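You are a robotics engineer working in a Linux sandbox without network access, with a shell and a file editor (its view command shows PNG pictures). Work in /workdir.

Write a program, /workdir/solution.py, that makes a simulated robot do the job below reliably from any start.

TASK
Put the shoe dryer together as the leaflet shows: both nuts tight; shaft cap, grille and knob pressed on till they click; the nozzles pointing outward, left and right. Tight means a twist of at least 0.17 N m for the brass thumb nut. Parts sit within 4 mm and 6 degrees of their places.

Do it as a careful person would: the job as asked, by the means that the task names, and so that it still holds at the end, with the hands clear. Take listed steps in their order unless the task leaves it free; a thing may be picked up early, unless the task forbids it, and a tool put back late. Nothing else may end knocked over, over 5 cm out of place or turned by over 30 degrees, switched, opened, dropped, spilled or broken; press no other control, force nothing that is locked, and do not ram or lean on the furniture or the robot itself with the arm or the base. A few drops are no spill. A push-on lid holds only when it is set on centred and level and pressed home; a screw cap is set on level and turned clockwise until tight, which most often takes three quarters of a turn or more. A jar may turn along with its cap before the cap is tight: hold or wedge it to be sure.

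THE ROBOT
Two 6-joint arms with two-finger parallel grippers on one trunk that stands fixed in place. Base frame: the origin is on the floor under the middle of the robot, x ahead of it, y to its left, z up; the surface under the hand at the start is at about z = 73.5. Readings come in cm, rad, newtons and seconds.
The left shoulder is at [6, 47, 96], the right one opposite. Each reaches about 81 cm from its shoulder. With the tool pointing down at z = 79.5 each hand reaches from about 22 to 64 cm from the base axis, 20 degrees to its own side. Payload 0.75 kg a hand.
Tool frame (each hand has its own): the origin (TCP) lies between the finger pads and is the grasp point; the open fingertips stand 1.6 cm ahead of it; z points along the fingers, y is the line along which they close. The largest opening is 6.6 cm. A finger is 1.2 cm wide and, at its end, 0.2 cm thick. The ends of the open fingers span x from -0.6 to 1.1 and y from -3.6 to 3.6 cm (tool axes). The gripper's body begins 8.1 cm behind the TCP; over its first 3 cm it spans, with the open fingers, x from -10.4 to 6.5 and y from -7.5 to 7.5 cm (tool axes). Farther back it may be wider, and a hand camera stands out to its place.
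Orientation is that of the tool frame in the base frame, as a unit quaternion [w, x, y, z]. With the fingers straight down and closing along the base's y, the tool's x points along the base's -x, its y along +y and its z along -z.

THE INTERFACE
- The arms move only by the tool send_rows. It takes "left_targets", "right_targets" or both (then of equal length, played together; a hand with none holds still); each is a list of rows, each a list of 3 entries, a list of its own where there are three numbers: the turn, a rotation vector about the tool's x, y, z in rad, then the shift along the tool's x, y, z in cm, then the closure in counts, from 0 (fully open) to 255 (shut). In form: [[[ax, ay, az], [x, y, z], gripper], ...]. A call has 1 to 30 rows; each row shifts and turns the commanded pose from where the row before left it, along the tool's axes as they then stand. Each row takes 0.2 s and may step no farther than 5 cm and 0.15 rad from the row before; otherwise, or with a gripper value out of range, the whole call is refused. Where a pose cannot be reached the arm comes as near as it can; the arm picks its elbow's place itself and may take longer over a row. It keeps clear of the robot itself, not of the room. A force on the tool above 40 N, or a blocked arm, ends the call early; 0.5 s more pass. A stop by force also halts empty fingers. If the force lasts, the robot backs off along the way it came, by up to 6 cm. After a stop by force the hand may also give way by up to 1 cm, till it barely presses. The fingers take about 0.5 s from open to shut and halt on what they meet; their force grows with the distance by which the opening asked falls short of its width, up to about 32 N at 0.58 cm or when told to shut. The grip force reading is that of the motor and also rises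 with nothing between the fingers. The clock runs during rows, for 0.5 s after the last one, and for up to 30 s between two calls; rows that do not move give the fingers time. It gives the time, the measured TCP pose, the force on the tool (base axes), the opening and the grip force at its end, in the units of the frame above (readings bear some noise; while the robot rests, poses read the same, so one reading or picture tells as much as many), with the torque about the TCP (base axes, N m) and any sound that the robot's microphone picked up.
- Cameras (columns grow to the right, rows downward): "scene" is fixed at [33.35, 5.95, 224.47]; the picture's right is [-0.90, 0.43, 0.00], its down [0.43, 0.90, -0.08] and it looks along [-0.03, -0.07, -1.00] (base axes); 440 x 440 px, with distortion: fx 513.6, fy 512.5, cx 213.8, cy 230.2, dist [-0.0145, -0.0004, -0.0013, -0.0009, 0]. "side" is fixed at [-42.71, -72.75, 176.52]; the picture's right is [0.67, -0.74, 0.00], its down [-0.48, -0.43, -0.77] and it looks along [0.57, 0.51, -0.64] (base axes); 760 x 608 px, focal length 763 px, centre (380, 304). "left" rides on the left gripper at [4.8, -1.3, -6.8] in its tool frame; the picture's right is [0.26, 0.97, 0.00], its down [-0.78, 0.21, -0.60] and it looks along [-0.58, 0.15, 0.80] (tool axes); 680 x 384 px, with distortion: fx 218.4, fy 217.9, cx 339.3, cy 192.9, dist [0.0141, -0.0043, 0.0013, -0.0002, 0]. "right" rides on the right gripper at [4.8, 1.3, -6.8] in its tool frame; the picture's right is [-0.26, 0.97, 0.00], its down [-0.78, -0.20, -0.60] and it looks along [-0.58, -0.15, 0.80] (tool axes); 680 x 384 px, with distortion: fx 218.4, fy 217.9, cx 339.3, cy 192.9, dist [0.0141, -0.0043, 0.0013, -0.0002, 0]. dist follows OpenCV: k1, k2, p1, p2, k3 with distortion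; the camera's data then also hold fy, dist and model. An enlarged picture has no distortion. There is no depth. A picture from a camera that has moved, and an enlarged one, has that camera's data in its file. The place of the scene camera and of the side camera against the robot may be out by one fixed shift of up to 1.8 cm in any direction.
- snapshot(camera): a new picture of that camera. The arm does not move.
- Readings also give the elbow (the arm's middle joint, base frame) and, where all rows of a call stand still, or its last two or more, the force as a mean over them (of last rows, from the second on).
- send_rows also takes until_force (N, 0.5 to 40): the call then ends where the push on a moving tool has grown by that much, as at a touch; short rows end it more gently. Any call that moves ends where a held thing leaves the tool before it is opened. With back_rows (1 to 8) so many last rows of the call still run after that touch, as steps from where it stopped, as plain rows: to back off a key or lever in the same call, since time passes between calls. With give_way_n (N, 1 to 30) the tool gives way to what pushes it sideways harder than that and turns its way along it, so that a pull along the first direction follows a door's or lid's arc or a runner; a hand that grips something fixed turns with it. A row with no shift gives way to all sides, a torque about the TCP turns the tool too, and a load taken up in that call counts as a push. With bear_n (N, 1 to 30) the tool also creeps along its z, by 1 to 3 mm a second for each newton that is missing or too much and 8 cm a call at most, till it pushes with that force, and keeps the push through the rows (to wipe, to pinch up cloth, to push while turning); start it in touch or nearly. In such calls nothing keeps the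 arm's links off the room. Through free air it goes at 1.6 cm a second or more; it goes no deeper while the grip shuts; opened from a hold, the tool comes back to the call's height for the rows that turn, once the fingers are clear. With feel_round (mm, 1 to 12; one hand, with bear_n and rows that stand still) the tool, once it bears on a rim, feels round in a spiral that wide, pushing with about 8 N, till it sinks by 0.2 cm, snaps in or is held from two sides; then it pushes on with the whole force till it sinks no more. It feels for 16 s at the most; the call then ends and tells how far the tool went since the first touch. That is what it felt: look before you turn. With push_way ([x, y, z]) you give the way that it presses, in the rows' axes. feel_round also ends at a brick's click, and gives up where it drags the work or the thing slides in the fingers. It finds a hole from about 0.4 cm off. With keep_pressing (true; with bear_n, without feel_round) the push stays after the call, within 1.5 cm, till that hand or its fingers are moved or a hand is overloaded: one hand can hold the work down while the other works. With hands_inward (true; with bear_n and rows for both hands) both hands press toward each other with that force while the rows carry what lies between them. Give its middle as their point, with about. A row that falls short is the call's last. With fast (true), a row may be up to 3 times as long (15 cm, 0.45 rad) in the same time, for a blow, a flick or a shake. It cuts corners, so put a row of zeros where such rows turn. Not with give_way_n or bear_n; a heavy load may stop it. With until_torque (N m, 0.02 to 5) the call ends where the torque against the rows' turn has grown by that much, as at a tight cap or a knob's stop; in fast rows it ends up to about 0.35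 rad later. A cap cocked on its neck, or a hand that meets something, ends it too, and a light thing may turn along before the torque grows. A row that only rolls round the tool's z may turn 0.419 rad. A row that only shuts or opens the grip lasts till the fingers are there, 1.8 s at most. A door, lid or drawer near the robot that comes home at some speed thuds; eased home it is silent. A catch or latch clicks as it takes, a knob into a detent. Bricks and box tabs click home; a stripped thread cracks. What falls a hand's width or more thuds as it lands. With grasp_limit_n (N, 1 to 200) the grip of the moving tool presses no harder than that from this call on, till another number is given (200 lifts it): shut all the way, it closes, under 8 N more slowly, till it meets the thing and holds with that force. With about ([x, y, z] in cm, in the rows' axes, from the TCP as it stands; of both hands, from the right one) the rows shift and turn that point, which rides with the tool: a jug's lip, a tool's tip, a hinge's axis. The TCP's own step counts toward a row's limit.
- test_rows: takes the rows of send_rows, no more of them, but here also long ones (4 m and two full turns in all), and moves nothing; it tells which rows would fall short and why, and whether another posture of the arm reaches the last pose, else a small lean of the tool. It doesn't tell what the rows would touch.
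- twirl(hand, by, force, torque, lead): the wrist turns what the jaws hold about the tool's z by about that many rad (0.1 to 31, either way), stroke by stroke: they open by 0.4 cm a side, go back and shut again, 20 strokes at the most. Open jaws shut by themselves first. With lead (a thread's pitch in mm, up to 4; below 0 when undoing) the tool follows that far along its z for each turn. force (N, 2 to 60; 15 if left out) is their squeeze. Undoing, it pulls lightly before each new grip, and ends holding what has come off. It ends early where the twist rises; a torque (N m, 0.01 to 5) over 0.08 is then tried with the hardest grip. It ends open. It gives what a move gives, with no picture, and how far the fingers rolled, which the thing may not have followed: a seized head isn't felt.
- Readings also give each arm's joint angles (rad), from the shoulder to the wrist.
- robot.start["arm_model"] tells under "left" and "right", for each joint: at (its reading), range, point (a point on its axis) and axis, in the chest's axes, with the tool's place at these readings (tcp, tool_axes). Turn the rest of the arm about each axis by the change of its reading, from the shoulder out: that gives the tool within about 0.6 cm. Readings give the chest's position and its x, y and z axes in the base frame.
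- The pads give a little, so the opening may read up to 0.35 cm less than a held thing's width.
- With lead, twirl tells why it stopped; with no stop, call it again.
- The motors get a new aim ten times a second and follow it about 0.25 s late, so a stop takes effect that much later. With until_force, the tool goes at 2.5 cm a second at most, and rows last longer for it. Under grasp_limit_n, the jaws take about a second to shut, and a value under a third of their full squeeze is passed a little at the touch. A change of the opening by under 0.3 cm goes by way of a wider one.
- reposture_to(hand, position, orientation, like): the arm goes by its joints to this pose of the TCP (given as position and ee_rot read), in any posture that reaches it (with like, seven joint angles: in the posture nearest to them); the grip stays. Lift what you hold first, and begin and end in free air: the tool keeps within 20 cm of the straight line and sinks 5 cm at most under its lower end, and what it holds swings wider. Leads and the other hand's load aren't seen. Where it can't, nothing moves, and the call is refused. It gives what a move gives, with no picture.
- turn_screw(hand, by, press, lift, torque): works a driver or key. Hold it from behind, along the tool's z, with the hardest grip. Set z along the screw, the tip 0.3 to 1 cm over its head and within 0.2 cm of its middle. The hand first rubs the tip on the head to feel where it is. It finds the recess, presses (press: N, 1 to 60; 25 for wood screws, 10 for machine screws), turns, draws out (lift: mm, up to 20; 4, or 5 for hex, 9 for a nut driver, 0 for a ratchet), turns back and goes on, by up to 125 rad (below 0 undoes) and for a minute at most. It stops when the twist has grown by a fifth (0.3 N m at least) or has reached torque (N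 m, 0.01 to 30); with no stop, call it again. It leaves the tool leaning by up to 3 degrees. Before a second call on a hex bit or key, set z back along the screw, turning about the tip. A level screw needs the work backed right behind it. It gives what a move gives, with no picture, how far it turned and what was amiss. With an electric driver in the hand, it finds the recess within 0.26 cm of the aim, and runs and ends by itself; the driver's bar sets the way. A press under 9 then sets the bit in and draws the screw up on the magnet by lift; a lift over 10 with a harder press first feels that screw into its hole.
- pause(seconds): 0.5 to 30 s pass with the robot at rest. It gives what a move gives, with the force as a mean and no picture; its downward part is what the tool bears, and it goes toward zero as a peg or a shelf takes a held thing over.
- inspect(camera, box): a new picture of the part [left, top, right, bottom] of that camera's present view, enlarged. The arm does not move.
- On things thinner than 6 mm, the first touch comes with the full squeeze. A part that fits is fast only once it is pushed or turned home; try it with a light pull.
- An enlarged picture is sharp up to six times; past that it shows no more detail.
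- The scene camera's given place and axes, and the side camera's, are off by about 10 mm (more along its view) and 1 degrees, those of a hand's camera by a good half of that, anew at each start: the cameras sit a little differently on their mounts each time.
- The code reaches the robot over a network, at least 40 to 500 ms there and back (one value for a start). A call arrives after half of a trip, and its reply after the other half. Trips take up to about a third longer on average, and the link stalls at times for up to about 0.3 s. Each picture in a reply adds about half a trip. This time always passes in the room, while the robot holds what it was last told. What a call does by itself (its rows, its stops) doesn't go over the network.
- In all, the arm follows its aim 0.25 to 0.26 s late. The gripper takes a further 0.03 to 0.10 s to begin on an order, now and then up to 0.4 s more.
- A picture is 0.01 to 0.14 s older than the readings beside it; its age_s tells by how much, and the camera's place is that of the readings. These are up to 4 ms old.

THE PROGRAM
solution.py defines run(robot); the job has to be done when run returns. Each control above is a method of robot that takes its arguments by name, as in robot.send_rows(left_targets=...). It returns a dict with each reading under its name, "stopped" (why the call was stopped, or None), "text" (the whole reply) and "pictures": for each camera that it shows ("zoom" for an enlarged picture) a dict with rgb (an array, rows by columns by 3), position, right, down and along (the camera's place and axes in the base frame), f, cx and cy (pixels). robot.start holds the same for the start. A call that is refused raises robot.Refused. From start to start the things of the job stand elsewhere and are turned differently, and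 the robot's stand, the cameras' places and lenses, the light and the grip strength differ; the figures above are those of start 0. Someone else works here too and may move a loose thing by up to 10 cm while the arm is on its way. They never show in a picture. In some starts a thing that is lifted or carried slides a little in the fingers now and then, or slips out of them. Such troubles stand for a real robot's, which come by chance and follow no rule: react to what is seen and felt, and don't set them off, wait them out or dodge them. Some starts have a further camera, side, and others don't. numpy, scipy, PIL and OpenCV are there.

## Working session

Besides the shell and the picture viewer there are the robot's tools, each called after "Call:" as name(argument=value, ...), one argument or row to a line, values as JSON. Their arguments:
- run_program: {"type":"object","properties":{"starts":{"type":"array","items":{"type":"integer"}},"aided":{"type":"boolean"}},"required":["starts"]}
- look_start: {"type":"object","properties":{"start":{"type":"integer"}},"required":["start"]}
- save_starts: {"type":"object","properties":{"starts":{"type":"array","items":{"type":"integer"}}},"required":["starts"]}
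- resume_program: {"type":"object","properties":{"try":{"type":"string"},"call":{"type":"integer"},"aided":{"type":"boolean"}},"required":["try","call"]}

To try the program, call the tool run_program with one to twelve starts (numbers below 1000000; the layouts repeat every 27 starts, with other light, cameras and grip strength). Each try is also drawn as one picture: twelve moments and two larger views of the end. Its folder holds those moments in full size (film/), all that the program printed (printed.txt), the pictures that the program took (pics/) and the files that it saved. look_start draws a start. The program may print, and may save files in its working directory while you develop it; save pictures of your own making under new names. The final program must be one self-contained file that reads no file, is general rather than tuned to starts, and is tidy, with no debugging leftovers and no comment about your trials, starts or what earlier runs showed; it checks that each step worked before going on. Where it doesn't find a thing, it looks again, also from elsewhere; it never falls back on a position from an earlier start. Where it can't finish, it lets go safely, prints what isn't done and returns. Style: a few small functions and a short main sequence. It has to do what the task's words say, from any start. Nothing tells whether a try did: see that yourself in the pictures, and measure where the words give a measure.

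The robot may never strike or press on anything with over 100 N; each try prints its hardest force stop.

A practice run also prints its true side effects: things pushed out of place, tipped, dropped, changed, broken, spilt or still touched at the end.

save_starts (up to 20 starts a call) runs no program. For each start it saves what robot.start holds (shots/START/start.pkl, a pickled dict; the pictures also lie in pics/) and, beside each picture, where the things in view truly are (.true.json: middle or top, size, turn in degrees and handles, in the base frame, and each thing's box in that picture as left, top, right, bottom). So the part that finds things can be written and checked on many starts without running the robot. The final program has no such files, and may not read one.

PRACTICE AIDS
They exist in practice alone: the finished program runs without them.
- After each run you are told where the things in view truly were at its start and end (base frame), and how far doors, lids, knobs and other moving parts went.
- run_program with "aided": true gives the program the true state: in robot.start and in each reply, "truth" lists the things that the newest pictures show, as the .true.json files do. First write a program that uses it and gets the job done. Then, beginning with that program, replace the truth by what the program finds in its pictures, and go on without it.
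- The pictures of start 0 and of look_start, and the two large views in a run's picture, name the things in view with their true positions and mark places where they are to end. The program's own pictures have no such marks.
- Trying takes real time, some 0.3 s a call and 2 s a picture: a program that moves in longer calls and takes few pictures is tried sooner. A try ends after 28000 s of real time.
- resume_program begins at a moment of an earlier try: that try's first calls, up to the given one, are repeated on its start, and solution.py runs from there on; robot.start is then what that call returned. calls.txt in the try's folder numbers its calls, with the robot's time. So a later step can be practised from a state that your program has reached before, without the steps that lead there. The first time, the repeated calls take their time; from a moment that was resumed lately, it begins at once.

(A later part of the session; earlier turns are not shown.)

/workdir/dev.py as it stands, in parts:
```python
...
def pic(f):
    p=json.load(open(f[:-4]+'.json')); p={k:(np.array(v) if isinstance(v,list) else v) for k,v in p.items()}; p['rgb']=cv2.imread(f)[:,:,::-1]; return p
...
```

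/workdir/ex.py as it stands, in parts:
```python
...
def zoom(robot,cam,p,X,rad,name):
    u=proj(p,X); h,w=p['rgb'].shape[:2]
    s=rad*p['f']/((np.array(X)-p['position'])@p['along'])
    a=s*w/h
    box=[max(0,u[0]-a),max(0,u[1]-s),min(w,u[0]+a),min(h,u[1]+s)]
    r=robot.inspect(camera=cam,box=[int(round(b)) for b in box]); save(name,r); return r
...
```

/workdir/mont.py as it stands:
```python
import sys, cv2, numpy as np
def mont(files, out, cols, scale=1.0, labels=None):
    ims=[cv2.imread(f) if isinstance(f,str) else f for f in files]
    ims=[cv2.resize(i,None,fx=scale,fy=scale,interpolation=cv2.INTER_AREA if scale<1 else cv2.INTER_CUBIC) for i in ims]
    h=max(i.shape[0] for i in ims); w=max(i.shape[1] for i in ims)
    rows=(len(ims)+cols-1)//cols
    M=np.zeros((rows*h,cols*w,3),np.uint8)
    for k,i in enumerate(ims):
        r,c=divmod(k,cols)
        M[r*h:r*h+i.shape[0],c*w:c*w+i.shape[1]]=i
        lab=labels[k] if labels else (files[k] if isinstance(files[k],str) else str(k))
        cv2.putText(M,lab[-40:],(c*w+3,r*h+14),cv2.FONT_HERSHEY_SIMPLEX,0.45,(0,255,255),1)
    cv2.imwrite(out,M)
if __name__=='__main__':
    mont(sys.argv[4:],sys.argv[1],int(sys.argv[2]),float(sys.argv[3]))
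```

```bash
cd /workdir && cat st.py; cat lg; python st.py 022; for s in 27 35 53; do echo "=== $s"; awk '/MOVE nozzle/{p=1} p' runs/022_start$s/log.txt | grep -E "MOVE|seat|hold|  in |FINAL|Trouble|at pick" | cut -c1-150; done | head -230
```

```text
import sys,glob,re,collections
res=collections.defaultdict(list)
for f in sorted(sum((glob.glob(f'runs/{a}*/log.txt') for a in sys.argv[1:]),[])):
    kind=None; att=None
    for l in open(f):
        if l.startswith('MOVE'): kind=re.match(r'MOVE (.*?) (left|right)',l)[1]; att=[]; res[kind].append(att)
        m=re.match(r'      (\d+) \[',l)
        if m and att is not None:
            if m[1]=='0': att.append(0)
            att[-1]+=1
        if l.startswith('Trouble') and att is not None: att.append('T'); att=None
for k,v in res.items(): print(k,' '.join('/'.join(map(str,a)) or '-' for a in v))
#!/bin/bash
# lg [run-number] [extra exclude pattern]: short log
d=$(ls -d runs/${1:-}* | tail -1); echo $d
grep -v "\[o[0-9]\|hold\|travel\|found\|fingers 0\|^      [0-9] .*\] 0\.[2-9]${2:+\\|$2}" $d/log.txt | cut -c1-150
fan - 8 7 - 17 14 - 7 6
cap 10 9 9 10/12/9/T 20 - 7 9
filter 7 10 5 15 4/T T 30 11 32/T 45/T T 45/5/T 45/28/45/T T 9/T 17/T 15/T T - - - - - - - - - - - - - - - - 9 7
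pot T T 6 8 T T T T T 5 7 4 25
lid 9/T 7 5 8
nut 7/T 9 13 15/T 13/T 23/20/T
grille 9 8 19
knob T T 17 19 25
long tube 18 7 T T T T 28 10 6 8
short tube 19 7 T 8 9 - 22 8
nozzle 39/16 24 21 8 24 22/29/30/T 24/12 9 10 7 18 5 7 10
=== 27
MOVE nozzle right True 4.9 [ 33.14 -46.17  75.42] [-0.22  0.54 -0.81] [43.19  5.81 92.  ]
  at pick [-0.03  0.04  0.03]
  hold 0.7 81 3.2 [-0.07 -0.07 -0.3   0.47 -0.94  0.22]
  hold 0.67 86 3.2 [-0.17 -0.09  0.32  0.55 -1.47  0.75]
  seat 0.88 7 [-0.02  0.05  0.  ] load off [-0.36  0.01  3.26 -3.38  1.13  0.1 ]
  hold 0.71 88 3.2 [ 0.01  0.02 -0.05 -0.32 -1.02 -0.34]
  seat 0.9 115 [0.33 0.05 0.  ] load off [-0.14 -0.13  3.14 -2.09 -0.53 -0.04]
  hold 0.66 89 3.2 [-0.02 -0.04  0.02  0.37  0.25  0.36]
  seat 0.72 76 [-0.16 -0.44  0.  ] load off [ 0.41 -0.1   5.03  0.3   0.75 -0.48]
  hold 0.63 101 3.2 [ 0.   -0.01 -0.01  0.11 -0.15  0.02]
  seat 0.81 156 [-0.04 -0.27 -0.  ] load off [-0.06 -0.07  3.48  1.06 -0.05  0.03]
  hold 0.58 102 3.2 [ 0.01 -0.07 -0.05  1.32 -0.46  0.03]
   in [-0.11  0.08 -0.1 ]
  FINAL nozzle False [-0.05  0.18 -0.28  0.14  0.67  0.66]
MOVE nozzle right True 6.3 [ 43.63 -24.57  76.95] [-0.42  0.65 -0.64] [35.25  4.98 86.  ]
  at pick [0.01 0.01 0.09]
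  hold 0.53 109 3.35 [ 0.09  0.02 -0.17 -0.16 -1.75  1.29]
  hold 0.68 125 3.35 [-0.   -0.17  0.17  0.45  1.03  1.41]
  seat 0.65 112 [ 0.14 -0.04 -0.05] load off [-0.3   0.2   4.96  0.77 -0.69 -0.61]
  hold 0.66 127 3.35 [ 0.01 -0.    0.01 -0.04  0.19  0.02]
  seat 0.57 96 [ 0.16 -0.11 -0.03] load off [ 0.26  0.05  3.12  0.48 -0.37 -0.04]
  hold 0.69 121 3.35 [ 0.05  0.06 -0.05 -0.41  1.56 -0.91]
   in [ 0.01 -0.07 -0.06]
  FINAL nozzle False [ 0.14 -0.02 -0.26 -0.8  -0.2   1.13]
MOVE nozzle right True 3.5 [ 60.76 -49.12  76.7 ] [ 0.02 -0.04 -1.  ] [ 45.71 -14.33  92.  ]
  at pick [ 0.08 -0.    0.01]
  hold 0.59 108 3.23 [ 0.02  0.03 -0.24  0.18 -0.14  0.16]
  hold 0.58 108 3.23 [-0.02 -0.02  0.02  0.01 -0.16  0.17]
  seat 0.0 0 [0. 0. 0.] load off [ 0.15 -0.04  5.   -1.27 -1.06  0.31]
  hold 0.58 108 3.23 [ 0.01 -0.    0.    0.04  0.06 -0.01]
  seat 0.0 0 [0. 0. 0.] load off [ 0.06 -0.03  3.33 -0.23 -0.32 -0.  ]
  hold 0.6 109 3.2 [ 0.01 -0.02 -0.03 -0.25 -0.37 -0.33]
   in [ 0.09  0.1  -0.07]
  FINAL nozzle False [ 0.03  0.04 -0.29  0.62 -0.39  1.35]
MOVE nozzle right True 6.4 [ 33.51 -24.05  75.38] [ 0.08  0.59 -0.81] [ 37.76 -15.34  86.  ]
  at pick [ 0.05 -0.04  0.15]
  hold 0.46 66 3.23 [ 0.29 -0.05 -0.18  0.34  2.   -0.87]
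  hold 0.53 66 3.23 [-0.14  0.07 -0.13  0.06 -2.61 -0.44]
  seat 0.0 0 [0. 0. 0.] load off [ 0.08 -0.27  5.55 -2.39  0.29  0.58]
  hold 0.59 61 3.23 [-0.03  0.02 -0.08  0.31 -1.07 -0.88]
  seat 0.0 0 [0. 0. 0.] load off [-0.01 -0.08  3.04 -1.29 -0.1   0.96]
  hold 0.61 61 3.23 [ 0.06  0.01  0.08  0.13  0.24 -0.35]
   in [ 0.   -0.04 -0.06]
  FINAL nozzle False [ 0.04  0.23 -0.22 -0.02 -1.29 -0.44]
=== 35
MOVE nozzle right True 3.4 [ 49.59 -50.51  76.68] [ 0.25  0.12 -0.96] [31.45  6.43 86.  ]
  at pick [0.01 0.05 0.  ]
  hold 0.74 115 3.31 [-0.   -0.   -0.05  0.71 -1.5   0.17]
  hold 0.72 114 3.31 [ 0.06  0.01 -0.09 -0.29  1.28  0.15]
  seat 0.64 120 [ 0.17  0.07 -0.08] load off [ 0.08 -0.39  4.11 -3.76 -1.49  0.11]
  hold 0.7 115 3.31 [-0.    0.    0.01 -0.13 -0.11 -0.32]
  seat 0.7 105 [ 0.17  0.08 -0.11] load off [ 0.26  0.02  2.78 -0.2   0.22  0.42]
  hold 0.73 114 3.31 [ 0.01  0.01 -0.   -0.09  0.62  0.27]
   in [0.07 0.18 0.09]
  FINAL nozzle False [ 0.21  0.19 -0.12 -1.72  0.27 -0.68]
MOVE nozzle right True 7.3 [ 48.74 -38.99  77.58] [ 0.58 -0.23 -0.78] [39.44  6.72 92.  ]
  at pick [-0.07  0.09  0.01]
  hold 0.74 69 3.28 [ 0.01  0.02 -0.25  0.37  2.48 -0.34]
  hold 0.75 69 3.28 [-0.08  0.    0.15 -0.3  -1.79  0.29]
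  seat 0.63 163 [ 0.3  -0.05 -0.06] load off [ 0.04 -0.27  4.81  0.47 -1.06 -0.65]
  hold 0.76 69 3.28 [ 0.01  0.    0.03  0.01 -0.39  0.08]
  seat 0.62 136 [ 0.2  -0.01 -0.18] load off [-0.02  0.16  3.    0.17 -0.02  0.17]
  hold 0.75 70 3.28 [-0.02  0.01 -0.   -0.21  0.23  0.22]
  seat 0.63 161 [ 0.23  0.01 -0.1 ] load off [ 0.18 -0.11  4.92 -0.25  0.09 -0.24]
  hold 0.75 71 3.28 [ 0.01 -0.    0.03  0.05 -0.45  0.13]
  seat 0.64 145 [ 0.22  0.08 -0.09] load off [ 0.35  0.08  3.7   1.21 -0.93 -0.17]
  hold 0.75 70 3.28 [-0.    0.01 -0.02 -0.01  0.1   0.11]
  seat 0.63 170 [ 0.28  0.04 -0.12] load off [-0.27 -0.43  4.76 -0.85  0.51 -0.03]
  hold 0.76 71 3.28 [ 0.    0.    0.01  0.08 -0.2   0.11]
  seat 0.65 150 [ 0.23  0.07 -0.08] load off [ 0.15  0.15  3.88  0.77 -0.65  0.16]
Trouble: the nozzle does not go in
  hold 0.77 69 3.28 [ 0.07 -0.   -0.19  0.45  1.72 -0.53]
Trouble: the nozzle did not stay where it was put
MOVE nozzle right True 6.2 [ 50.91 -29.79  76.97] [-0.28  0.7  -0.65] [39.44  6.72 92.  ]
  at pick [-0.01  0.11 -0.06]
  hold 0.45 117 3.3 [ 0.44 -0.14  0.24  0.11  3.7   5.58]
  hold 0.67 117 3.3 [-0.14 -0.06 -0.16 -0.36 -1.63  0.81]
  seat 0.8 83 [ 0.2  -0.49  0.  ] load off [-0.72  0.3   4.96 -3.06  0.28 -0.92]
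  hold 0.59 117 3.3 [ 0.01  0.1  -0.04 -1.03 -0.3  -0.69]
  seat 0.67 103 [-0.11  0.04  0.  ] load off [ 0.51 -0.71  2.6  -0.51 -1.26 -0.3 ]
  hold 0.67 115 3.26 [-0.1  -0.15 -0.21  2.02  1.08 -0.73]
   in [-0.01  0.09  2.  ]
  hold 0.68 116 3.25 [-0.   -0.05  0.02  0.44  0.21  0.39]
  seat 0.76 155 [ 0.24  0.01 -0.01] load off [-0.28  0.44  4.37  3.45 -0.06  2.65]
  hold 0.7 114 3.25 [-0.    0.19 -0.15 -0.99 -1.05 -1.49]
  seat 0.73 101 [ 0.15  0.25 -0.  ] load off [ 0.48 -0.62  4.07 -0.94 -1.51 -0.31]
  hold 0.71 113 3.25 [ 0.02  0.1  -0.03 -1.64 -1.71 -0.64]
   in [ 0.1   0.01 -0.04]
  FINAL nozzle False [ 0.49  0.17 -0.24 -0.58 -0.33 -1.14]
MOVE nozzle right True 2.1 [ 52.51 -22.24  77.49] [-0.02 -0.03 -1.  ] [ 32.18 -13.95  86.  ]
  at pick [ 0.08  0.1  -0.05]
  hold 0.57 137 3.26 [ 0.17  0.05 -0.06  0.4   0.84  0.19]
  hold 0.59 137 3.26 [-0.01  0.01 -0.04  0.17 -0.15 -0.54]
  seat 0.67 70 [ 0.11  0.11 -0.  ] load off [-0.1  -0.08  5.57  0.05 -1.14  0.71]
  hold 0.63 136 3.26 [-0.01 -0.01 -0.01  0.31 -0.05 -0.36]
  seat 0.61 65 [ 0.08  0.   -0.  ] load off [ 0.15  0.16  3.02  0.15 -0.59  0.46]
  hold 0.59 135 3.26 [ 0.04  0.04 -0.03 -0.24  1.58 -0.21]
   in [ 0.06 -0.11 -0.03]
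  FINAL nozzle False [ 0.09 -0.08 -0.14 -1.17 -0.13 -0.46]
MOVE nozzle right True 11.9 [ 58.13 -53.67  75.89] [ 0.11  0.45 -0.88] [ 40.15 -13.67  92.  ]
  at pick [0.01 0.07 0.11]
  hold 0.65 71 3.2 [-0.09  0.01 -0.14  0.23 -1.16 -0.89]
  hold 0.72 72 3.2 [-0.05 -0.02  0.17  0.07 -1.93 -0.12]
  seat 0.56 119 [0.06 0.2  0.04] load off [-0.43 -0.08  4.61  0.88 -0.99  0.56]
  hold 0.73 72 3.2 [ 0.    0.02 -0.02  0.06  0.24  0.26]
  seat 0.52 144 [0.03 0.21 0.01] load off [-0.07 -0.07  3.   -1.    0.51 -0.18]
  hold 0.48 72 3.16 [-0.    0.02 -0.07 -0.04 -0.14  0.28]
   in [0.07 0.07 0.15]
  FINAL nozzle False [ 0.05  0.18  0.03 -0.45 -0.91  2.48]
MOVE nozzle right True 5.2 [ 40.59 -13.53  95.15] [-0.12 -0.04 -0.99] [ 40.15 -13.67  92.  ]
  at pick [ 0.04 -0.05  0.12]
  hold 0.65 112 3.21 [-0.09 -0.03 -0.31 -0.07 -1.75  0.22]
  hold 0.61 112 3.21 [-0.02 -0.02 -0.01 -0.01 -0.17  0.31]
  seat 0.0 0 [0. 0. 0.] load off [ 0.04 -0.01  5.52  0.   -0.17 -0.36]
  hold 0.61 112 3.21 [ 0.    0.    0.01  0.04  0.04 -0.01]
  seat 0.0 0 [0. 0. 0.] load off [-0.27  0.14  2.99  0.31  0.26  0.1 ]
  hold 0.6 112 3.21 [-0.   -0.02  0.01  0.04 -0.04  0.16]
   in [ 0.04  0.08 -0.06]
  FINAL nozzle False [ 0.01  0.03 -0.15 -0.69  0.77  1.29]
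=== 53
MOVE nozzle right True 7.4 [ 37.64 -20.47  76.71] [-0.71 -0.03 -0.71] [52.16  4.21 86.  ]
  at pick [0.04 0.16 0.1 ]
  hold 0.73 92 3.25 [-0.06 -0.13 -0.11 -0.94  1.05  0.04]
  hold 0.79 91 3.25 [-0.04 -0.01  0.15 -0.44 -0.72 -0.24]
  seat 0.58 122 [ 0.34 -0.05  0.  ] load off [-0.54  0.37  5.48  0.04 -1.6   0.29]
  hold 0.79 94 3.25 [ 0.01 -0.    0.05 -0.23 -0.55 -0.27]
  seat 0.55 108 [ 0.24 -0.01 -0.09] load off [ 0.04  0.1   2.86  0.27 -0.06  0.75]
  hold 0.71 95 3.25 [-0.04 -0.03 -0.06  0.58 -1.15 -0.7 ]
   in [0.04 0.02 0.03]
  FINAL nozzle False [ 0.41  0.08 -0.14  0.45 -2.39 -0.41]
MOVE nozzle right True 5.9 [ 55.52 -28.53  75.84] [-0.09  0.48 -0.87] [53.99 -3.58 92.  ]
  at pick [-0.02  0.05 -0.17]
  hold 0.66 83 3.31 [ 0.07 -0.   -0.1   0.67  0.23  1.21]
  hold 0.78 80 3.31 [-0.02 -0.02  0.08  0.16 -0.56 -0.1 ]
  seat 0.61 180 [ 0.23  0.03 -0.08] load off [ 0.08 -0.04  5.1  -0.73 -0.93 -0.46]
  hold 0.78 79 3.31 [ 0.01 -0.01  0.03  0.29 -0.33 -0.08]
  seat 0.73 130 [ 0.23  0.07 -0.07] load off [-0.09  0.12  2.64 -0.59  0.11 -0.06]
  hold 0.73 82 3.31 [ 0.04  0.02 -0.09 -0.11  1.04  0.32]
   in [-0.1  -0.12  0.09]
  FINAL nozzle False [ 0.35  0.18 -0.2   1.52 -1.42  1.12]
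MOVE nozzle right True 3.2 [ 49.25 -32.42  77.57] [ 0.25 -0.01 -0.97] [32.31 -0.46 86.  ]
  at pick [0.09 0.06 0.05]
  hold 0.57 142 3.31 [-0.21  0.01 -0.06 -0.05 -1.8   0.73]
  hold 0.59 142 3.31 [-0.01  0.02 -0.01 -0.17 -0.09  0.17]
  seat 0.58 137 [ 0.17 -0.03 -0.08] load off [-0.26  0.17  5.1  -0.47 -0.9   0.25]
  hold 0.58 142 3.31 [ 0.01  0.    0.01 -0.07  0.13  0.17]
  seat 0.64 108 [ 0.19 -0.05 -0.07] load off [ 0.24 -0.25  2.93 -0.3   0.07 -0.45]
  hold 0.58 142 3.31 [-0.01  0.02 -0.03  0.23  0.63  0.05]
   in [ 0.01 -0.07  0.03]
  FINAL nozzle False [ 0.17 -0.06 -0.25 -1.59  0.26  0.91]
MOVE nozzle right True 6.5 [ 40.63 -47.94  76.34] [ 0.39 -0.38 -0.84] [34.17 -8.33 92.  ]
  at pick [0.04 0.29 0.22]
  hold 0.63 100 3.21 [-0.05  0.17 -0.11 -1.21  2.15  0.01]
  hold 0.74 100 3.21 [-0.01  0.01  0.01 -1.4   1.81  0.8 ]
  seat 0.61 216 [-0.01  0.13 -0.07] load off [-0.05  0.02  4.66 -0.21  1.47 -1.91]
  hold 0.75 100 3.21 [ 0.01  0.    0.01 -0.46  0.35  0.12]
  seat 0.64 177 [-0.05  0.1  -0.13] load off [-0.04  0.01  3.21  0.4  -0.15 -0.34]
  hold 0.73 99 3.2 [ 0.06 -0.01 -0.06 -0.01  0.03  0.56]
   in [0.03 0.06 0.03]
  FINAL nozzle False [-0.12  0.2  -0.13  0.04 -1.61 -1.92]
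```

```bash
cd /workdir && for s in 53 27; do echo "=== $s"; awk '/MOVE nut/{p=1} /MOVE grille|MOVE knob/{p=0} p' runs/022_start$s/log.txt | grep -E "MOVE|TIGHT|stroke|twirl|   nut|Trouble|  in |FINAL" | cut -c1-170; done | head -150; ls exp; grep -l "moment" exp/*.py
```

```text
=== 53
MOVE nut right True 2.7 [ 34.7  -35.91  75.34] [-0.03 -0.26 -0.97] [41.27  1.59 80.1 ]
   in [0.08 0.04 0.72]
  FINAL nut False [ 0.09 -0.04  0.87 -0.57 -1.83  0.  ]
TIGHTEN left 3.9 5.4 [ 0. -0. -1.]
   stroke 2.7646414206986525 [ 4.7 -5.6 -0.5] [0.08, 0.06, 0.05] 2.35 None
   nut [ 0.01 -0.29  0.73] tool [-0.18  0.07  0.16]
   stroke 2.755946649437534 [ 4.1 -2.6 -0.1] [-0.02, -0.03, 0.01] 2.27 None
   nut [ 0.05 -0.27  0.63] tool [-0.19 -0.07 -0.13]
   stroke -1.729581091336351 [ 2.3 -2.5  0.9] [0.06, 0.08, -0.02] 2.39 stopped in row 3 (left hand): the held thing left the tool; 
   nut [ 0.05 -0.25  0.59] tool [-0.64 -0.54 -0.21]
   twirl None 3.002 2.164032689228576 3.71 [-0.16  0.16  1.91]
   twirl None 3.002 2.0043232732842546 3.71 [-0.12 -0.04  1.96]
   twirl None 2.758 2.7233050827704854 6.6 [0.06 0.15 1.2 ]
   twirl None 2.129 3.0602028658171294 6.59 [0.07 0.01 1.97]
   twirl the arm has no room for the strokes 0.436 2.7217149288400657 2.39 [0.07 0.02 2.41]
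  TIGHT False [0.19 0.03 0.43]
Trouble: the nut is not tight yet
TIGHTEN left 4.5 5.4 [ 0.03 -0.04 -1.  ]
   stroke -1.5688178443976353 [-0.1 -0.6  0. ] [0.09, 0.04, -0.01] 2.12 stopped in row 4 (left hand): the held thing left the tool; 
   nut [ 0.36 -0.18  0.45] tool [-0.74 -0.36  0.2 ]
   twirl None 3.002 2.1639878982677128 3.81 [-0.74  0.34  2.29]
   twirl the arm has no room for the strokes 0.768 2.64104974437144 2.45 [-0.44  0.45  2.13]
  TIGHT False [0.05 0.07 0.21]
Trouble: the nut is not tight yet
TIGHTEN left 4.9 5.4 [ 0.03 -0.04 -1.  ]
   stroke -0.766427186557199 [-1.6  0.9  0. ] [-0.08, -0.07, 0.0] 2.19 stopped in row 6 (left hand): the held thing left the tool; 
   nut [0.59 0.35 0.4 ] tool [-0.73 -0.82 -0.03]
   twirl None 3.002 2.176586238720305 3.71 [-0.35  0.31  1.85]
   twirl the force on the tool changed by as much as was asked; the commanded pose is now the measured one 2.461 1.8707646557192417 6.57 [0.17 0.29 1.07]
  TIGHT False [-0.08  0.33  0.05]
Trouble: the nut is not tight yet
TIGHTEN left 4.4 5.4 [ 0. -0. -1.]
   stroke -0.5253559365541859 [ 1.2 -1.   0.3] [0.08, 0.07, -0.01] 2.07 stopped in row 7 (left hand): the held thing left the tool; 
Trouble: the nut is not on its stud
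  FINAL nut False [-0.07  0.09  0.29  0.58  1.66  0.  ]
TIGHTEN left 3.9 5.4 [ 0. -0. -1.]
   stroke -1.116879634584036 [ 0.6 -0.9  0.1] [0.01, -0.05, 0.01] 1.93 stopped in row 6 (left hand): the torque grew by the amount 
   nut [0.29 0.38 0.34] tool [-1.42 -1.57  0.01]
   twirl None 3.002 2.1656234390093907 3.85 [-0.35  0.25  2.19]
   twirl None 3.002 1.3725774910292907 6.54 [-0.03  0.41  1.43]
   twirl the twist at the wrist rose to the torque asked for 2.374 1.751769349802154 6.58 [0.68 0.57 2.18]
  TIGHT True [0.11 0.19 0.06]
MOVE nut right True 1.6 [ 31.43 -29.13  75.45] [ 0.  0. -1.] [45.09 -7.1  80.1 ]
   in [0.04 0.21 0.66]
  FINAL nut False [-0.    0.16  0.66  0.17 -1.7   0.  ]
TIGHTEN right 2.4 5.4 [ 0.  0. -1.]
   stroke 2.709580928952751 [-1.1 -1.7  0.9] [0.11, -0.02, 0.04] 2.33 None
   nut [0.15 0.03 0.69] tool [-0.22 -0.02 -0.2 ]
   stroke 2.6860591000167893 [-1.1 -2.1  1.8] [0.02, 0.1, -0.01] 2.39 None
   nut [0.17 0.01 0.59] tool [-0.15  0.07 -0.48]
   stroke 2.6948233320735864 [1.2 2.  0.2] [-0.02, 0.04, 0.04] 2.32 None
   nut [0.28 0.12 0.5 ] tool [-0.22  0.07 -0.22]
   stroke 2.6754801954474123 [2.  1.3 0.9] [-0.02, 0.12, 0.03] 2.43 None
   nut [0.37 0.13 0.4 ] tool [-0.1   0.18  0.06]
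   stroke 2.689648704358126 [2.8 1.4 3.1] [-0.01, 0.14, 0.0] 2.34 None
   nut [0.35 0.06 0.33] tool [-0.21  0.16 -0.02]
   stroke 2.6858526699065584 [1.  1.  4.4] [0.05, -0.06, 0.03] 2.43 None
   nut [0.35 0.04 0.23] tool [-0.3  -0.09 -0.37]
   stroke 2.6842717135988883 [ 0.5 -0.7  4.1] [-0.07, 0.17, 0.0] 2.31 None
   nut [0.34 0.05 0.15] tool [-0.12  0.14 -0.41]
   stroke -1.0914952923930556 [ 1.7  1.6 -0.7] [-0.11, 0.1, -0.01] 2.4 stopped in row 5 (right hand): the held thing left the tool;
   nut [-0.09 -0.15  0.2 ] tool [ 1.44 -0.8   0.14]
   twirl the jaws are shut, and hold nothing 0.0 -0.9094265164810853 0.0 [ 0.86 -1.34  2.3 ]
  TIGHT False [-0.01 -0.01  0.08]
Trouble: the nut is not tight yet
TIGHTEN right 2.7 5.4 [ 0.  0. -1.]
   stroke -1.9950806675460344 [ 0.7  1.7 -1. ] [-0.07, 0.01, -0.08] 2.32 stopped in row 3 (right hand): the torque grew by the amount
   nut [0.16 0.11 0.1 ] tool [ 0.16 -0.15 -0.03]
   twirl None 3.002 1.084008015794361 3.74 [-1.42  0.07  1.61]
   twirl the jaws are shut, and hold nothing 0.0 1.0925114211282476 0.0 [-1.97  0.44  1.57]
  TIGHT False [-0.13  0.13  0.05]
Trouble: the nut is not tight yet
TIGHTEN right 3.1 5.4 [ 0.  0. -1.]
   stroke -2.2559395559662203 [5.4 4.4 0. ] [-0.1, 0.04, -0.13] 2.07 stopped in row 3 (right hand): the torque grew by the amount
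   nut [ 0.09 -0.05  0.17] tool [0.33 0.12 0.16]
   twirl the twist at the wrist rose to the torque asked for 2.164 0.4776855218060303 5.83 [-0.6  -0.16  1.97]
  TIGHT True [-0.04  0.08 -0.14]
=== 27
MOVE nut left True 4.1 [54.12  9.36 75.21] [ 0.25 -0.43 -0.87] [44.29 -4.21 80.1 ]
   in [-0.06  0.06  0.7 ]
  FINAL nut False [-0.1  -0.1   0.37 -3.16  2.39  0.  ]
TIGHTEN right 4.0 5.4 [ 0.  0. -1.]
   stroke 2.714812001764816 [-3.  -1.1  1.4] [0.03, -0.05, 0.06] 2.33 None
   nut [0.17 0.09 0.69] tool [-0.22 -0.19 -0.68]
   stroke 2.7073775990786624 [-1.3 -0.9  4.7] [-0.03, -0.01, 0.04] 2.35 None
   nut [0.17 0.11 0.6 ] tool [-0.11 -0.07 -0.4 ]
   stroke 2.701506091333451 [ 1.2  1.9 -0.3] [0.01, 0.12, 0.04] 2.35 None
   nut [0.2  0.14 0.46] tool [-0.16 -0.03 -0.35]
   stroke 2.68215526361304 [-0.1 -0.6  0.2] [0.03, 0.05, 0.03] 2.42 None
   nut [0.33 0.17 0.36] tool [ 0.02 -0.03  0.1 ]
   stroke 2.7073873454877297 [0.9 0.6 0.3] [-0.01, 0.13, 0.04] 2.33 None
   nut [0.39 0.21 0.33] tool [-0.02 -0.09 -0.08]
   stroke 2.7175438971437202 [2.5 4.4 0.2] [-0.01, 0.14, 0.04] 2.4 None
   nut [0.4  0.22 0.23] tool [-0.12 -0.15 -0.42]
   stroke 2.6817898840533334 [ 0.4  0.7 -0.9] [-0.03, 0.06, 0.03] 2.32 None
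   nut [0.4  0.26 0.16] tool [0.09 0.05 0.49]
   stroke -1.2968621069741044 [3.1 3.3 0.8] [-0.08, 0.07, -0.02] 2.1 stopped in row 5 (right hand): the held thing left the tool;
   nut [ 0.22 -0.03  0.19] tool [ 0.88 -0.46  0.05]
   twirl None 3.002 2.115767508909565 3.79 [-0.42  0.4   2.09]
   twirl the grip shut on nothing 0.524 3.0599407640337732 0.0 [0.16 0.29 1.7 ]
  TIGHT False [0.1  0.06 0.1 ]
Trouble: the nut is not tight yet
TIGHTEN right 2.6 5.4 [ 0.  0. -1.]
   stroke -0.6264920307924959 [-0.3 -2.3  0.9] [0.06, 0.0, -0.01] 2.4 stopped in row 7 (right hand): the held thing left the tool;
   nut [0.19 0.16 0.1 ] tool [-0.1  -0.42 -0.39]
   twirl it turns too hard, or the strokes slip, at about 0.08 N m 1.85 0.748327501030893 3.72 [-0.9   0.6   2.51]
  TIGHT False [-0.23 -0.07  0.14]
Trouble: the nut is not tight yet
TIGHTEN right 4.6 5.4 [ 0.  0. -1.]
   stroke -2.59228892974716 [8.3 5.8 1.1] [0.03, -0.04, -0.07] 2.21 stopped in row 2 (right hand): the torque grew by the amount
   nut [ 0.03 -0.18  0.12] tool [0.13 0.11 0.19]
   twirl the grip shut on nothing 2.147 1.106809466760631 0.01 [-1.68  0.56  1.71]
  TIGHT False [-0.19  0.    0.  ]
Trouble: the nut is not tight yet
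TIGHTEN right 5.2 5.4 [ 0.04  0.04 -1.  ]
   stroke -2.5402794281137733 [ 3.3  3.  -0.1] [-0.05, -0.01, -0.12] 2.15 stopped in row 3 (right hand): the torque grew by the amount
   nut [ 0.01 -0.27  0.2 ] tool [0.27 0.17 0.11]
   twirl the grip shut on nothing 1.047 0.1383771618643943 0.01 [-0.58 -0.07  2.38]
  TIGHT False [-0.2  -0.06  0.12]
Trouble: the nut is not tight yet
TIGHTEN right 6.9 5.4 [ 0.07  0.08 -0.99]
   stroke -2.594339064768945 [7.9 6.9 0.7] [-0.12, 0.11, -0.14] 2.2 stopped in row 2 (right hand): the torque grew by the amount
   nut [-0.07 -0.01 -0.12] tool [ 0.48 -0.    0.34]
   twirl the twist at the wrist rose to the torque asked for 1.868 2.1205878385884622 5.81 [-0.06  0.48  2.35]
  TIGHT True [-0.09  0.06  0.1 ]
MOVE nut left True 3.5 [25.88 10.84 75.34] [-0.17 -0.19 -0.97] [35.05 -5.44 80.1 ]
   in [ 0.04 -0.12  0.86]
  FINAL nut False [-0.06 -0.09  0.77  1.16  2.04 -0.  ]
TIGHTEN right 2.6 5.4 [ 0.  0. -1.]
   stroke 2.7041825928734227 [ 1.6  2.5 -0.2] [0.01, 0.12, 0.0] 2.33 None
   nut [0.11 0.03 0.65] tool [-0.11 -0.08 -0.33]
   stroke 2.707538036739449 [0.3 1.6 0.4] [-0.04, 0.04, 0.05] 2.4 None
   nut [0.07 0.   0.54] tool [-0.01  0.03  0.06]
   stroke 2.7021555063703997 [0.9 2.8 0.1] [-0.06, 0.05, 0.02] 2.33 None
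   nut [0.16 0.04 0.61] tool [-0.1   0.04 -0.13]
   stroke 2.7131181997555407 [-1.1 -1.6  0.7] [0.04, 0.0, 0.02] 2.44 None
   nut [-0.01  0.    0.29] tool [0.08 0.05 0.09]
   stroke 2.7028325701103673 [ 1.4  1.7 -0.3] [-0.08, 0.03, 0.05] 2.33 None
   nut [0.08 0.03 0.26] tool [-0.    0.12 -0.04]
   stroke 2.7064856893834013 [ 1.   3.2 -0.6] [-0.11, -0.02, 0.0] 2.43 None
   nut [0.15 0.06 0.27] tool [-0.07  0.03 -0.15]
   stroke 2.7066513705280912 [0.5 0.7 1.8] [-0.06, 0.21, 0.03] 2.31 None
   nut [0.11 0.04 0.15] tool [ 0.    0.04 -0.14]
   stroke -1.1969416800313273 [ 1.1  0.7 -2.7] [-0.06, 0.06, -0.03] 2.18 stopped in row 5 (right hand): the torque grew by the amount
   nut [0.12 0.14 0.16] tool [ 0.35 -0.45 -0.17]
   twirl the twist at the wrist rose to the torque asked for 2.164 1.4476080253326282 3.79 [-1.29  0.29  1.73]
  TIGHT True [-0.09 -0.05 -0.01]
body.py
common.py
e1.py
e2.py
e3.py
e4.py
e5.py
e6.py
e7.py
e8.py
e9.py
full.py
r.py
exp/e2.py
```

```bash
cd /workdir && grep -rhoE "stopped in row [0-9]+ \((left|right) hand\): .{20,400}" runs/*/printed.txt runs/*/log.txt runs/*/calls.txt 2>/dev/null | sed -E 's/row [0-9]+ \((left|right) hand\)//; s/[0-9.]+/N/g' | cut -c1-330 | sort | uniq -c | sort -rn | awk 'length>90' | head -20; sed -n 1,5p runs/022_start53/calls.txt; grep -n "torque" runs/022_start53/calls.txt | head -12 | cut -c1-300; ls runs/022_start53 runs/022_start31
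```

```text
      2 stopped in : the force on the tool passed its limit at N N (the readings are from after the stop); the commanded pose is now the measured one N
      2 stopped in : the force on the tool changed by as much as was asked; the commanded pose now lies on the row's line, as far along as the tool got"]
      2 stopped in : the force on the tool changed by as much as was asked; the commanded pose now lies on the row's line, as far along as the tool got N
      1 stopped in : the held thing left the tool; the commanded pose is now the measured one
      1 stopped in : it sank and bears again, or is held from two sides; the commanded pose is now the measured one ['the left tool went since the first touch: [-N, N, -N]']
1 1.8 s send_rows
2 8.5 s send_rows
3 8.8 s inspect
4 10.1 s inspect
5 12.0 s send_rows
runs/022_start31:
calls.txt
film
film.png
log.txt
o
over0.pkl
over1.pkl
over2.pkl
pics
printed.txt
solution.py
st_survey.pkl

runs/022_start53:
calls.txt
film
film.png
log.txt
o
over0.pkl
over1.pkl
over2.pkl
pics
printed.txt
solution.py
st_survey.pkl
```

```bash
cd /workdir && for s in 31 47; do echo "=== $s"; awk '/MOVE filter/{p=1} p' runs/022_start$s/log.txt | grep -E "MOVE|seat|hold|\[o[0-9]|  in |FINAL|Trouble|at pick" | cut -c1-130 | paste -sd' ' | sed 's/  */ /g; s/\] \(hold\|seat\|MOVE\|Trouble\|FINAL\|at\|in\)/]\n\1/g' | head -32; done; cat mo.py
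```

```text
=== 31
MOVE filter left True 4.4 [32.28 32.07 78.95] [-0.12 0.02 -0.99] [34.52 -4.74 74.1 ] [o074] [o075] [o076]
at pick [-0.14 0.04 -0.13]
hold 0.71 31 0.68 [-0.3 0.22 0.03 -2.66 1.48 -0.58] [o077] [o078]
hold 0.87 35 0.68 [-0.09 -0.02 -0.02 0.3 -0.73 0.19] [o079]
seat 0.59 306 [ 0.17 -0.14 0.19] load off [-0.26 0.58 4.71 2.29 -0.35 -0.42] [o080]
hold 0.86 31 0.68 [ 0.02 -0.01 -0.01 0.04 0.08 0.05] [o081]
seat 0.75 258 [ 0.04 -0.05 0.01] load off [ 0.22 -0.13 4.03 -0.06 -0.31 0.08] [o082]
hold 0.87 31 0.68 [ 0.02 -0.02 -0.02 0.41 0.14 -0.01] [o083]
in [-0.07 -0.16 0.22] [o084] [o085]
FINAL filter False [ 0.09 -0.22 0.36 2.11 -0.64 0.04] [o086] [o087]
MOVE filter left True 8.9 [33.36 36.29 78.8 ] [-0.37 0.07 -0.93] [43. -5.15 74.1 ] [o088] [o089]
at pick [ 0.09 -0.09 -0.03]
hold 0.75 61 0.68 [ 0.2 0.06 0.04 -1.1 2.41 -1.07] [o090] [o091]
hold 0.81 57 0.68 [ 0.04 0.01 0.04 -0.1 0.66 0.08] [o092]
seat 0.66 382 [-0.02 -0.01 0.05] load off [-0.36 0.11 5.21 0.44 -0.1 -0.84] [o093]
hold 0.88 37 0.68 [-0.02 0. -0. -0.11 -0.23 0.16] [o094]
seat 0.69 294 [-0.03 0.02 -0.03] load off [-0.06 0.46 3.19 0.85 0.71 0.05] [o095]
hold 0.8 56 0.68 [ 0.03 0.01 0.05 0.18 0.46 -0.59] [o096]
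in [-0.1 0.44 2.49] [o097] [o098]
Trouble: the filter is not to be seen in its place [o099] [o100] [o101] [o102] [o103] [o104] [o105] [o106] [o107]
MOVE filter left True 9.7 [49.67 32.19 79.08] [ 0.37 -0.05 -0.93] [41.4 -5.73 74.1 ] [o108]
Trouble: the filter is not where it was [o109] [o110] [o111] [o112] [o113] [o114] [o115] [o116] [o117] [o118] [o119]
Trouble: no filter is to be seen [o120] [o121] [o122] [o123] [o124] [o125] [o126] [o127] [o128] [o129] [o130]
Trouble: no filter is to be seen [o131] [o132] [o133] [o134] [o135] [o136] [o137] [o138] [o139] [o140] [o141]
Trouble: no filter is to be seen [o142] [o143] [o144] [o145] [o146] [o147] [o148] [o149] [o150] [o151] [o152]
Trouble: no filter is to be seen [o153] [o154] [o155] [o156] [o157] [o158] [o159] [o160] [o161] [o162] [o163]
Trouble: no filter is to be seen
=== 47
MOVE filter left True 4.5 [31.71 41.55 78.95] [-0.11 0.04 -0.99] [34.56 -2.65 74.1 ] [o038] [o039]
at pick [ 0.05 -0.01 0. ]
hold 0.75 47 0.72 [-0.09 0.05 -0.1 -0.44 -2.3 0.35] [o040] [o041]
hold 0.77 46 0.71 [-0.03 0.03 -0.03 -0.47 -0.25 -0.08] [o042]
seat 0.78 353 [ 0.02 -0.03 0.06] load off [ 0.11 0.2 5.48 0.7 -0.19 -0.26] [o043]
hold 0.77 46 0.71 [-0.02 -0. -0.03 -0.05 -0.24 0. ] [o044]
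seat 0.83 241 [ 0.01 -0.02 0.03] load off [-0.14 -0.06 3.75 -0.18 0.42 0.33] [o045]
hold 0.67 42 0.72 [-0.26 0.08 -0.07 -0.88 1.73 0.63] [o046]
in [-0.91 0.1 1.9 ] [o047] [o048]
FINAL filter False [-0.07 -0.07 1.12 -1.07 -1.61 -1.35]
Trouble: the filter does not sit right [o049] [o050]
MOVE filter right True 3.8 [34.84 -2.75 80.13] [ 0.03 -0.02 -1. ] [34.61 -2.7 74.1 ] [o051] [o052] [o053] [o054]
at pick [ 0.07 -0.04 0.02]
hold 0.25 61 0.69 [ 0.05 -0.08 0.05 0.14 0.39 0.32] [o055] [o056]
hold 0.41 64 0.69 [ -2.13 -0.02 -0.89 0.83 -12.9 2.32] [o057]
seat 0.63 350 [-0.01 0.02 0.08] load off [ 2.32 0.24 7.44 -0.67 -13.21 -2.37] [o058]
hold 0.38 66 0.69 [ 0.48 -0.02 0.37 0.53 3.75 -0.4 ] [o059]
seat 0.62 277 [-0.06 -0.06 0.02] load off [-0.78 0.08 3.57 0.01 4.24 0.93] [o060]
hold 0.33 75 0.73 [ -1.79 0.05 0.2 -1.25 -20.19 -1.51] [o061]
in [1.45 0.23 1.24] [o062] [o063]
FINAL filter False [ 0.29 0.26 1.73 0.98 -22.95 -1.89]
Trouble: the filter does not sit right [o064] [o065]
MOVE filter right True 7.0 [34.19 -2.56 80.68] [ 0.5 -0. -0.87] [34.63 -2.77 74.1 ] [o066] [o067]
at pick [ 0.07 -0.09 0.03]
hold 0.5 91 0.71 [-0.13 -0. -0.06 -0.53 -1.17 0.11] [o068] [o069]
hold 0.47 97 0.71 [-0.01 -0.03 0. 0.14 0.43 0.18] [o070]
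seat 0.66 316 [0.01 0.04 0.04] load off [ 0.24 -0.04 6.23 0.1 0.21 -0.39] [o071]
hold 0.5 107 0.71 [ 0.11 -0.01 -0.06 0.05 1.67 0.15] [o072]
seat 0.64 304 [-0.05 -0.02 -0. ] load off [-0.34 0.16 3.86 0.15 1.76 -0.09] [o073]
hold 0.49 98 0.72 [-0.16 0.01 -0.2 -0.12 -0.82 0.38] [o074]
in [-0.23 0.17 2.37] [o075] [o076]
Trouble: the filter is not to be seen in its place [o077] [o078] [o079] [o080] [o081]
import sys,cv2,numpy as np
# mo.py dir width cols n...
d=sys.argv[1]; w=int(sys.argv[2]); c=int(sys.argv[3]); ims=[]
for n in sys.argv[4:]:
    im=cv2.imread(f'{d}/o/{int(n):03d}.jpg'); k=w/max(im.shape[:2]); im=cv2.resize(im,None,fx=k,fy=k,interpolation=cv2.INTER_AREA); cv2.putText(im,n,(4,18),0,.6,(0,255,255),2); ims.append(im)
h=max(i.shape[0] for i in ims); ims=[np.pad(i,((0,h-i.shape[0]),(0,w-i.shape[1]),(0,0))) for i in ims]
while len(ims)%c: ims.append(ims[0]*0)
cv2.imwrite('v/a.png',np.vstack([np.hstack(ims[i:i+c]) for i in range(0,len(ims),c)]))
```

```bash
cd /workdir && rm -f v/a.png && python mo.py runs/022_start47 680 2 40 45 46 73 && sed -n '/\[o045\]/,/\[o048\]/p' runs/022_start47/log.txt | cut -c1-130; ls runs/022_start47/pics | head -5; ls runs/022_start47/pics | wc -l; cat runs/022_start47/pics/$(ls runs/022_start47/pics | grep json | tail -1)
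```

```text
     [o045]
      0 [-0.14 -0.06] 0.75 [-0.4 -1.6  1.4] [ 0.18 -0.42 -0.33]
      1 [-0.23  0.06] 0.29 [0.1 0.4 1.5] [-0.17 -0.52 -0.24]
      2 [-0.17  0.11] 0.01 [-1.3  2.   0.3] [-0.29 -0.51 -0.25]
      3 [-0.01  0.05] -0.04 [-0.3  0.9  1.3] [-0.18 -0.28 -0.12]
      4 [-0.01 -0.  ] -0.14 [-0.8  0.4  1. ] [-0.07 -0.28 -0.  ]
      5 [ 0.03 -0.05] -0.21 [-1.1  0.6  2.2] [ 0.05 -0.18  0.01]
      6 [ 0.07 -0.11] -0.22 [ 1.3 -1.5  3.5] [ 0.17 -0.07  0.02]
      7 [ 0.09 -0.13] -0.25 [-0.1 -2.6  8.8] [0.17 0.16 0.13]
      8 [-0.19 -0.08] -0.64 [ 0.2 -4.4  7.2] [0.13 0.04 0.47]
   ease 2.67 left 2.44 [-1.9  4.3 -0.3] stopped in row 3 (left hand): the force 
   press 6 [-0.45  0.08  2.12] [ 2.1 -4.8  2.2] [0.09 0.78 0.42 0.12 1.56 0.02]
   press 8 [-0.46  0.08  2.11] [-1.   0.5  3. ] [ 0.05  1.07  0.38 -0.    0.83  0.03]
   press 10 [-0.65  0.17  1.87] [ 1.7 -5.1  6.7] [ 0.01  1.61  0.46  0.05  1.32 -0.01]
  hold 0.67 42 0.72 [-0.26  0.08 -0.07 -0.88  1.73  0.63]
     [o046]
   in [-0.91  0.1   1.9 ]
  housing 0.69 446 [ 0.05  0.   -0.03] [-0.14  0.   -0.14]
     [o047]
  track filter 0.49 130 [ 0.92 -0.19 -0.8 ] [-0.44 -0.67 -0.04]
     [o048]
000_left.json
000_left.png
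000_right.json
000_right.png
000_scene.json
424
{"position": [64.99, 45.6, 89.35], "right": [-0.5464, -0.8372, -0.0214], "down": [-0.7365, 0.4681, 0.4883], "along": [-0.3988, 0.2825, -0.8724], "f": 433.6, "cx": 322.7, "cy": 305.1, "age_s": 0.023}
```

View /workdir/v/a.png

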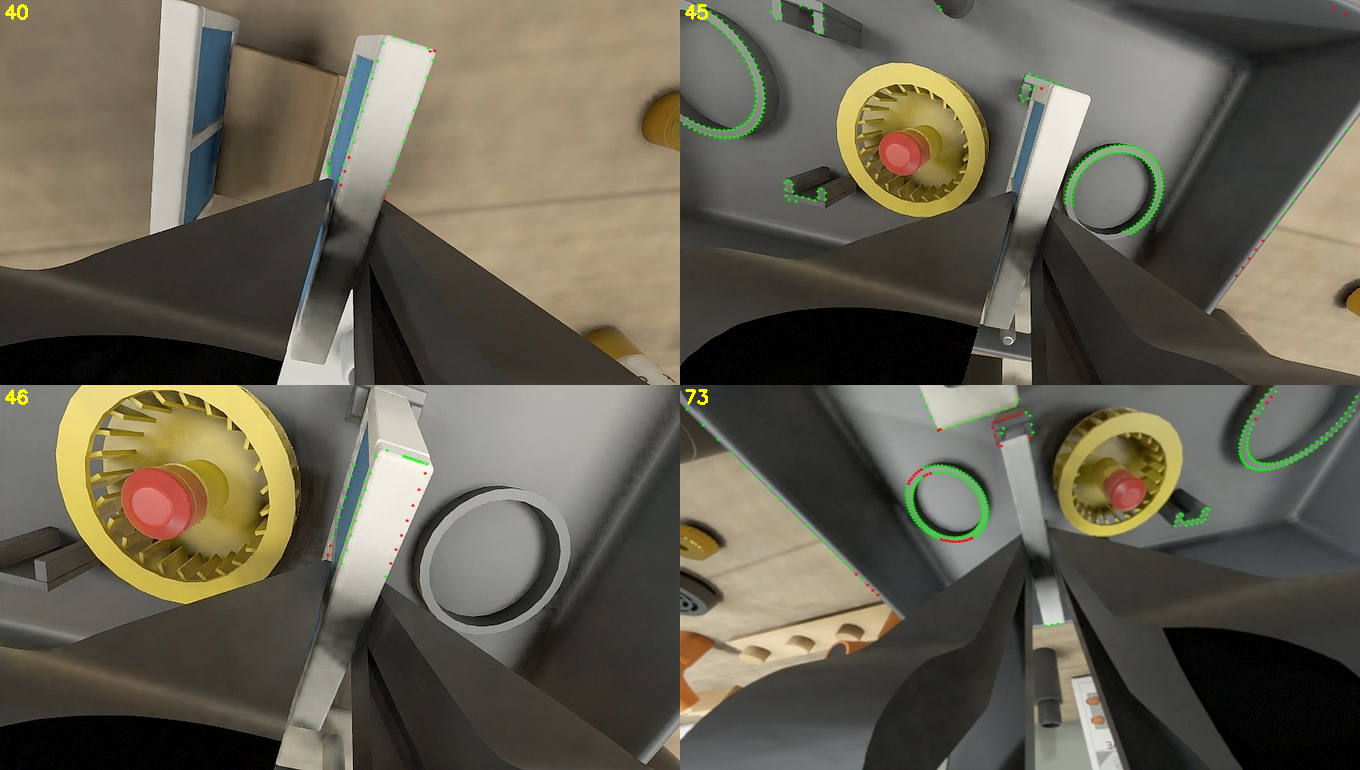

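```bash
cd /workdir && cat >> dev.py <<'E'
_TH={}
def raw(d,n):
    """the picture behind overlay n of run dir d"""
    small=lambda im: cv2.resize(cv2.cvtColor(im,cv2.COLOR_BGR2GRAY),(32,18),interpolation=cv2.INTER_AREA).astype('f4')
    if d not in _TH: _TH[d]=[(f,small((255*(cv2.imread(f)/255.)**.7).astype('u1'))) for f in sorted(glob.glob(d+'/pics/*zoom.png'))]
    o=small(cv2.imread(f'{d}/o/{n:03d}.jpg')); return min(_TH[d],key=lambda t:abs(t[1]-o).mean())[0]
E
rm -f v/a.png; python - <<'E'
from dev import *
ims=[]
for d,n in [('runs/022_start47',39),('runs/022_start47',40),('runs/022_start31',89),('runs/022_start31',91)]:
    f=raw(d,n); p=pic(f); print(f,p['rgb'].shape,p['f']); ims.append(cv2.resize(p['rgb'][:,:,::-1],(680,385)))
cv2.imwrite('v/a.png',np.vstack([np.hstack(ims[:2]),np.hstack(ims[2:])]))
E
grep -A12 '"blue filter"' shots/0/pics/000_scene.true.json | tr -d ' \n' | cut -c1-400
```

```text
runs/022_start47/pics/190_zoom.png (385, 680, 3) 477.9
runs/022_start47/pics/197_zoom.png (385, 680, 3) 387.6
runs/022_start31/pics/323_zoom.png (385, 680, 3) 532.5
runs/022_start31/pics/331_zoom.png (385, 680, 3) 218.1
{"time_s":0.0,"things":[{"name":"dryerhousing","centre":[41.8,-4.6,77.5],"size":[27.0,15.0,8.0],"yaw":-83.0,"tilt":0,"foot_top_z":[73.5,81.5],"box":[121,197,203,288]},{"name":"yellowfanwheel","centre":[27.2,-5.1,74.6],"size":[5.4,5.4,2.2],"yaw":-95.0,"tilt":0,"foot_top_z":[73.5,75.7],"box":[204,214,222,234]},{"name":"bluefilter","centre":[26.5,39.0,76.5],"size":[6.4,0.8,4.8],"yaw":-4.0,"tilt":0,"f
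```

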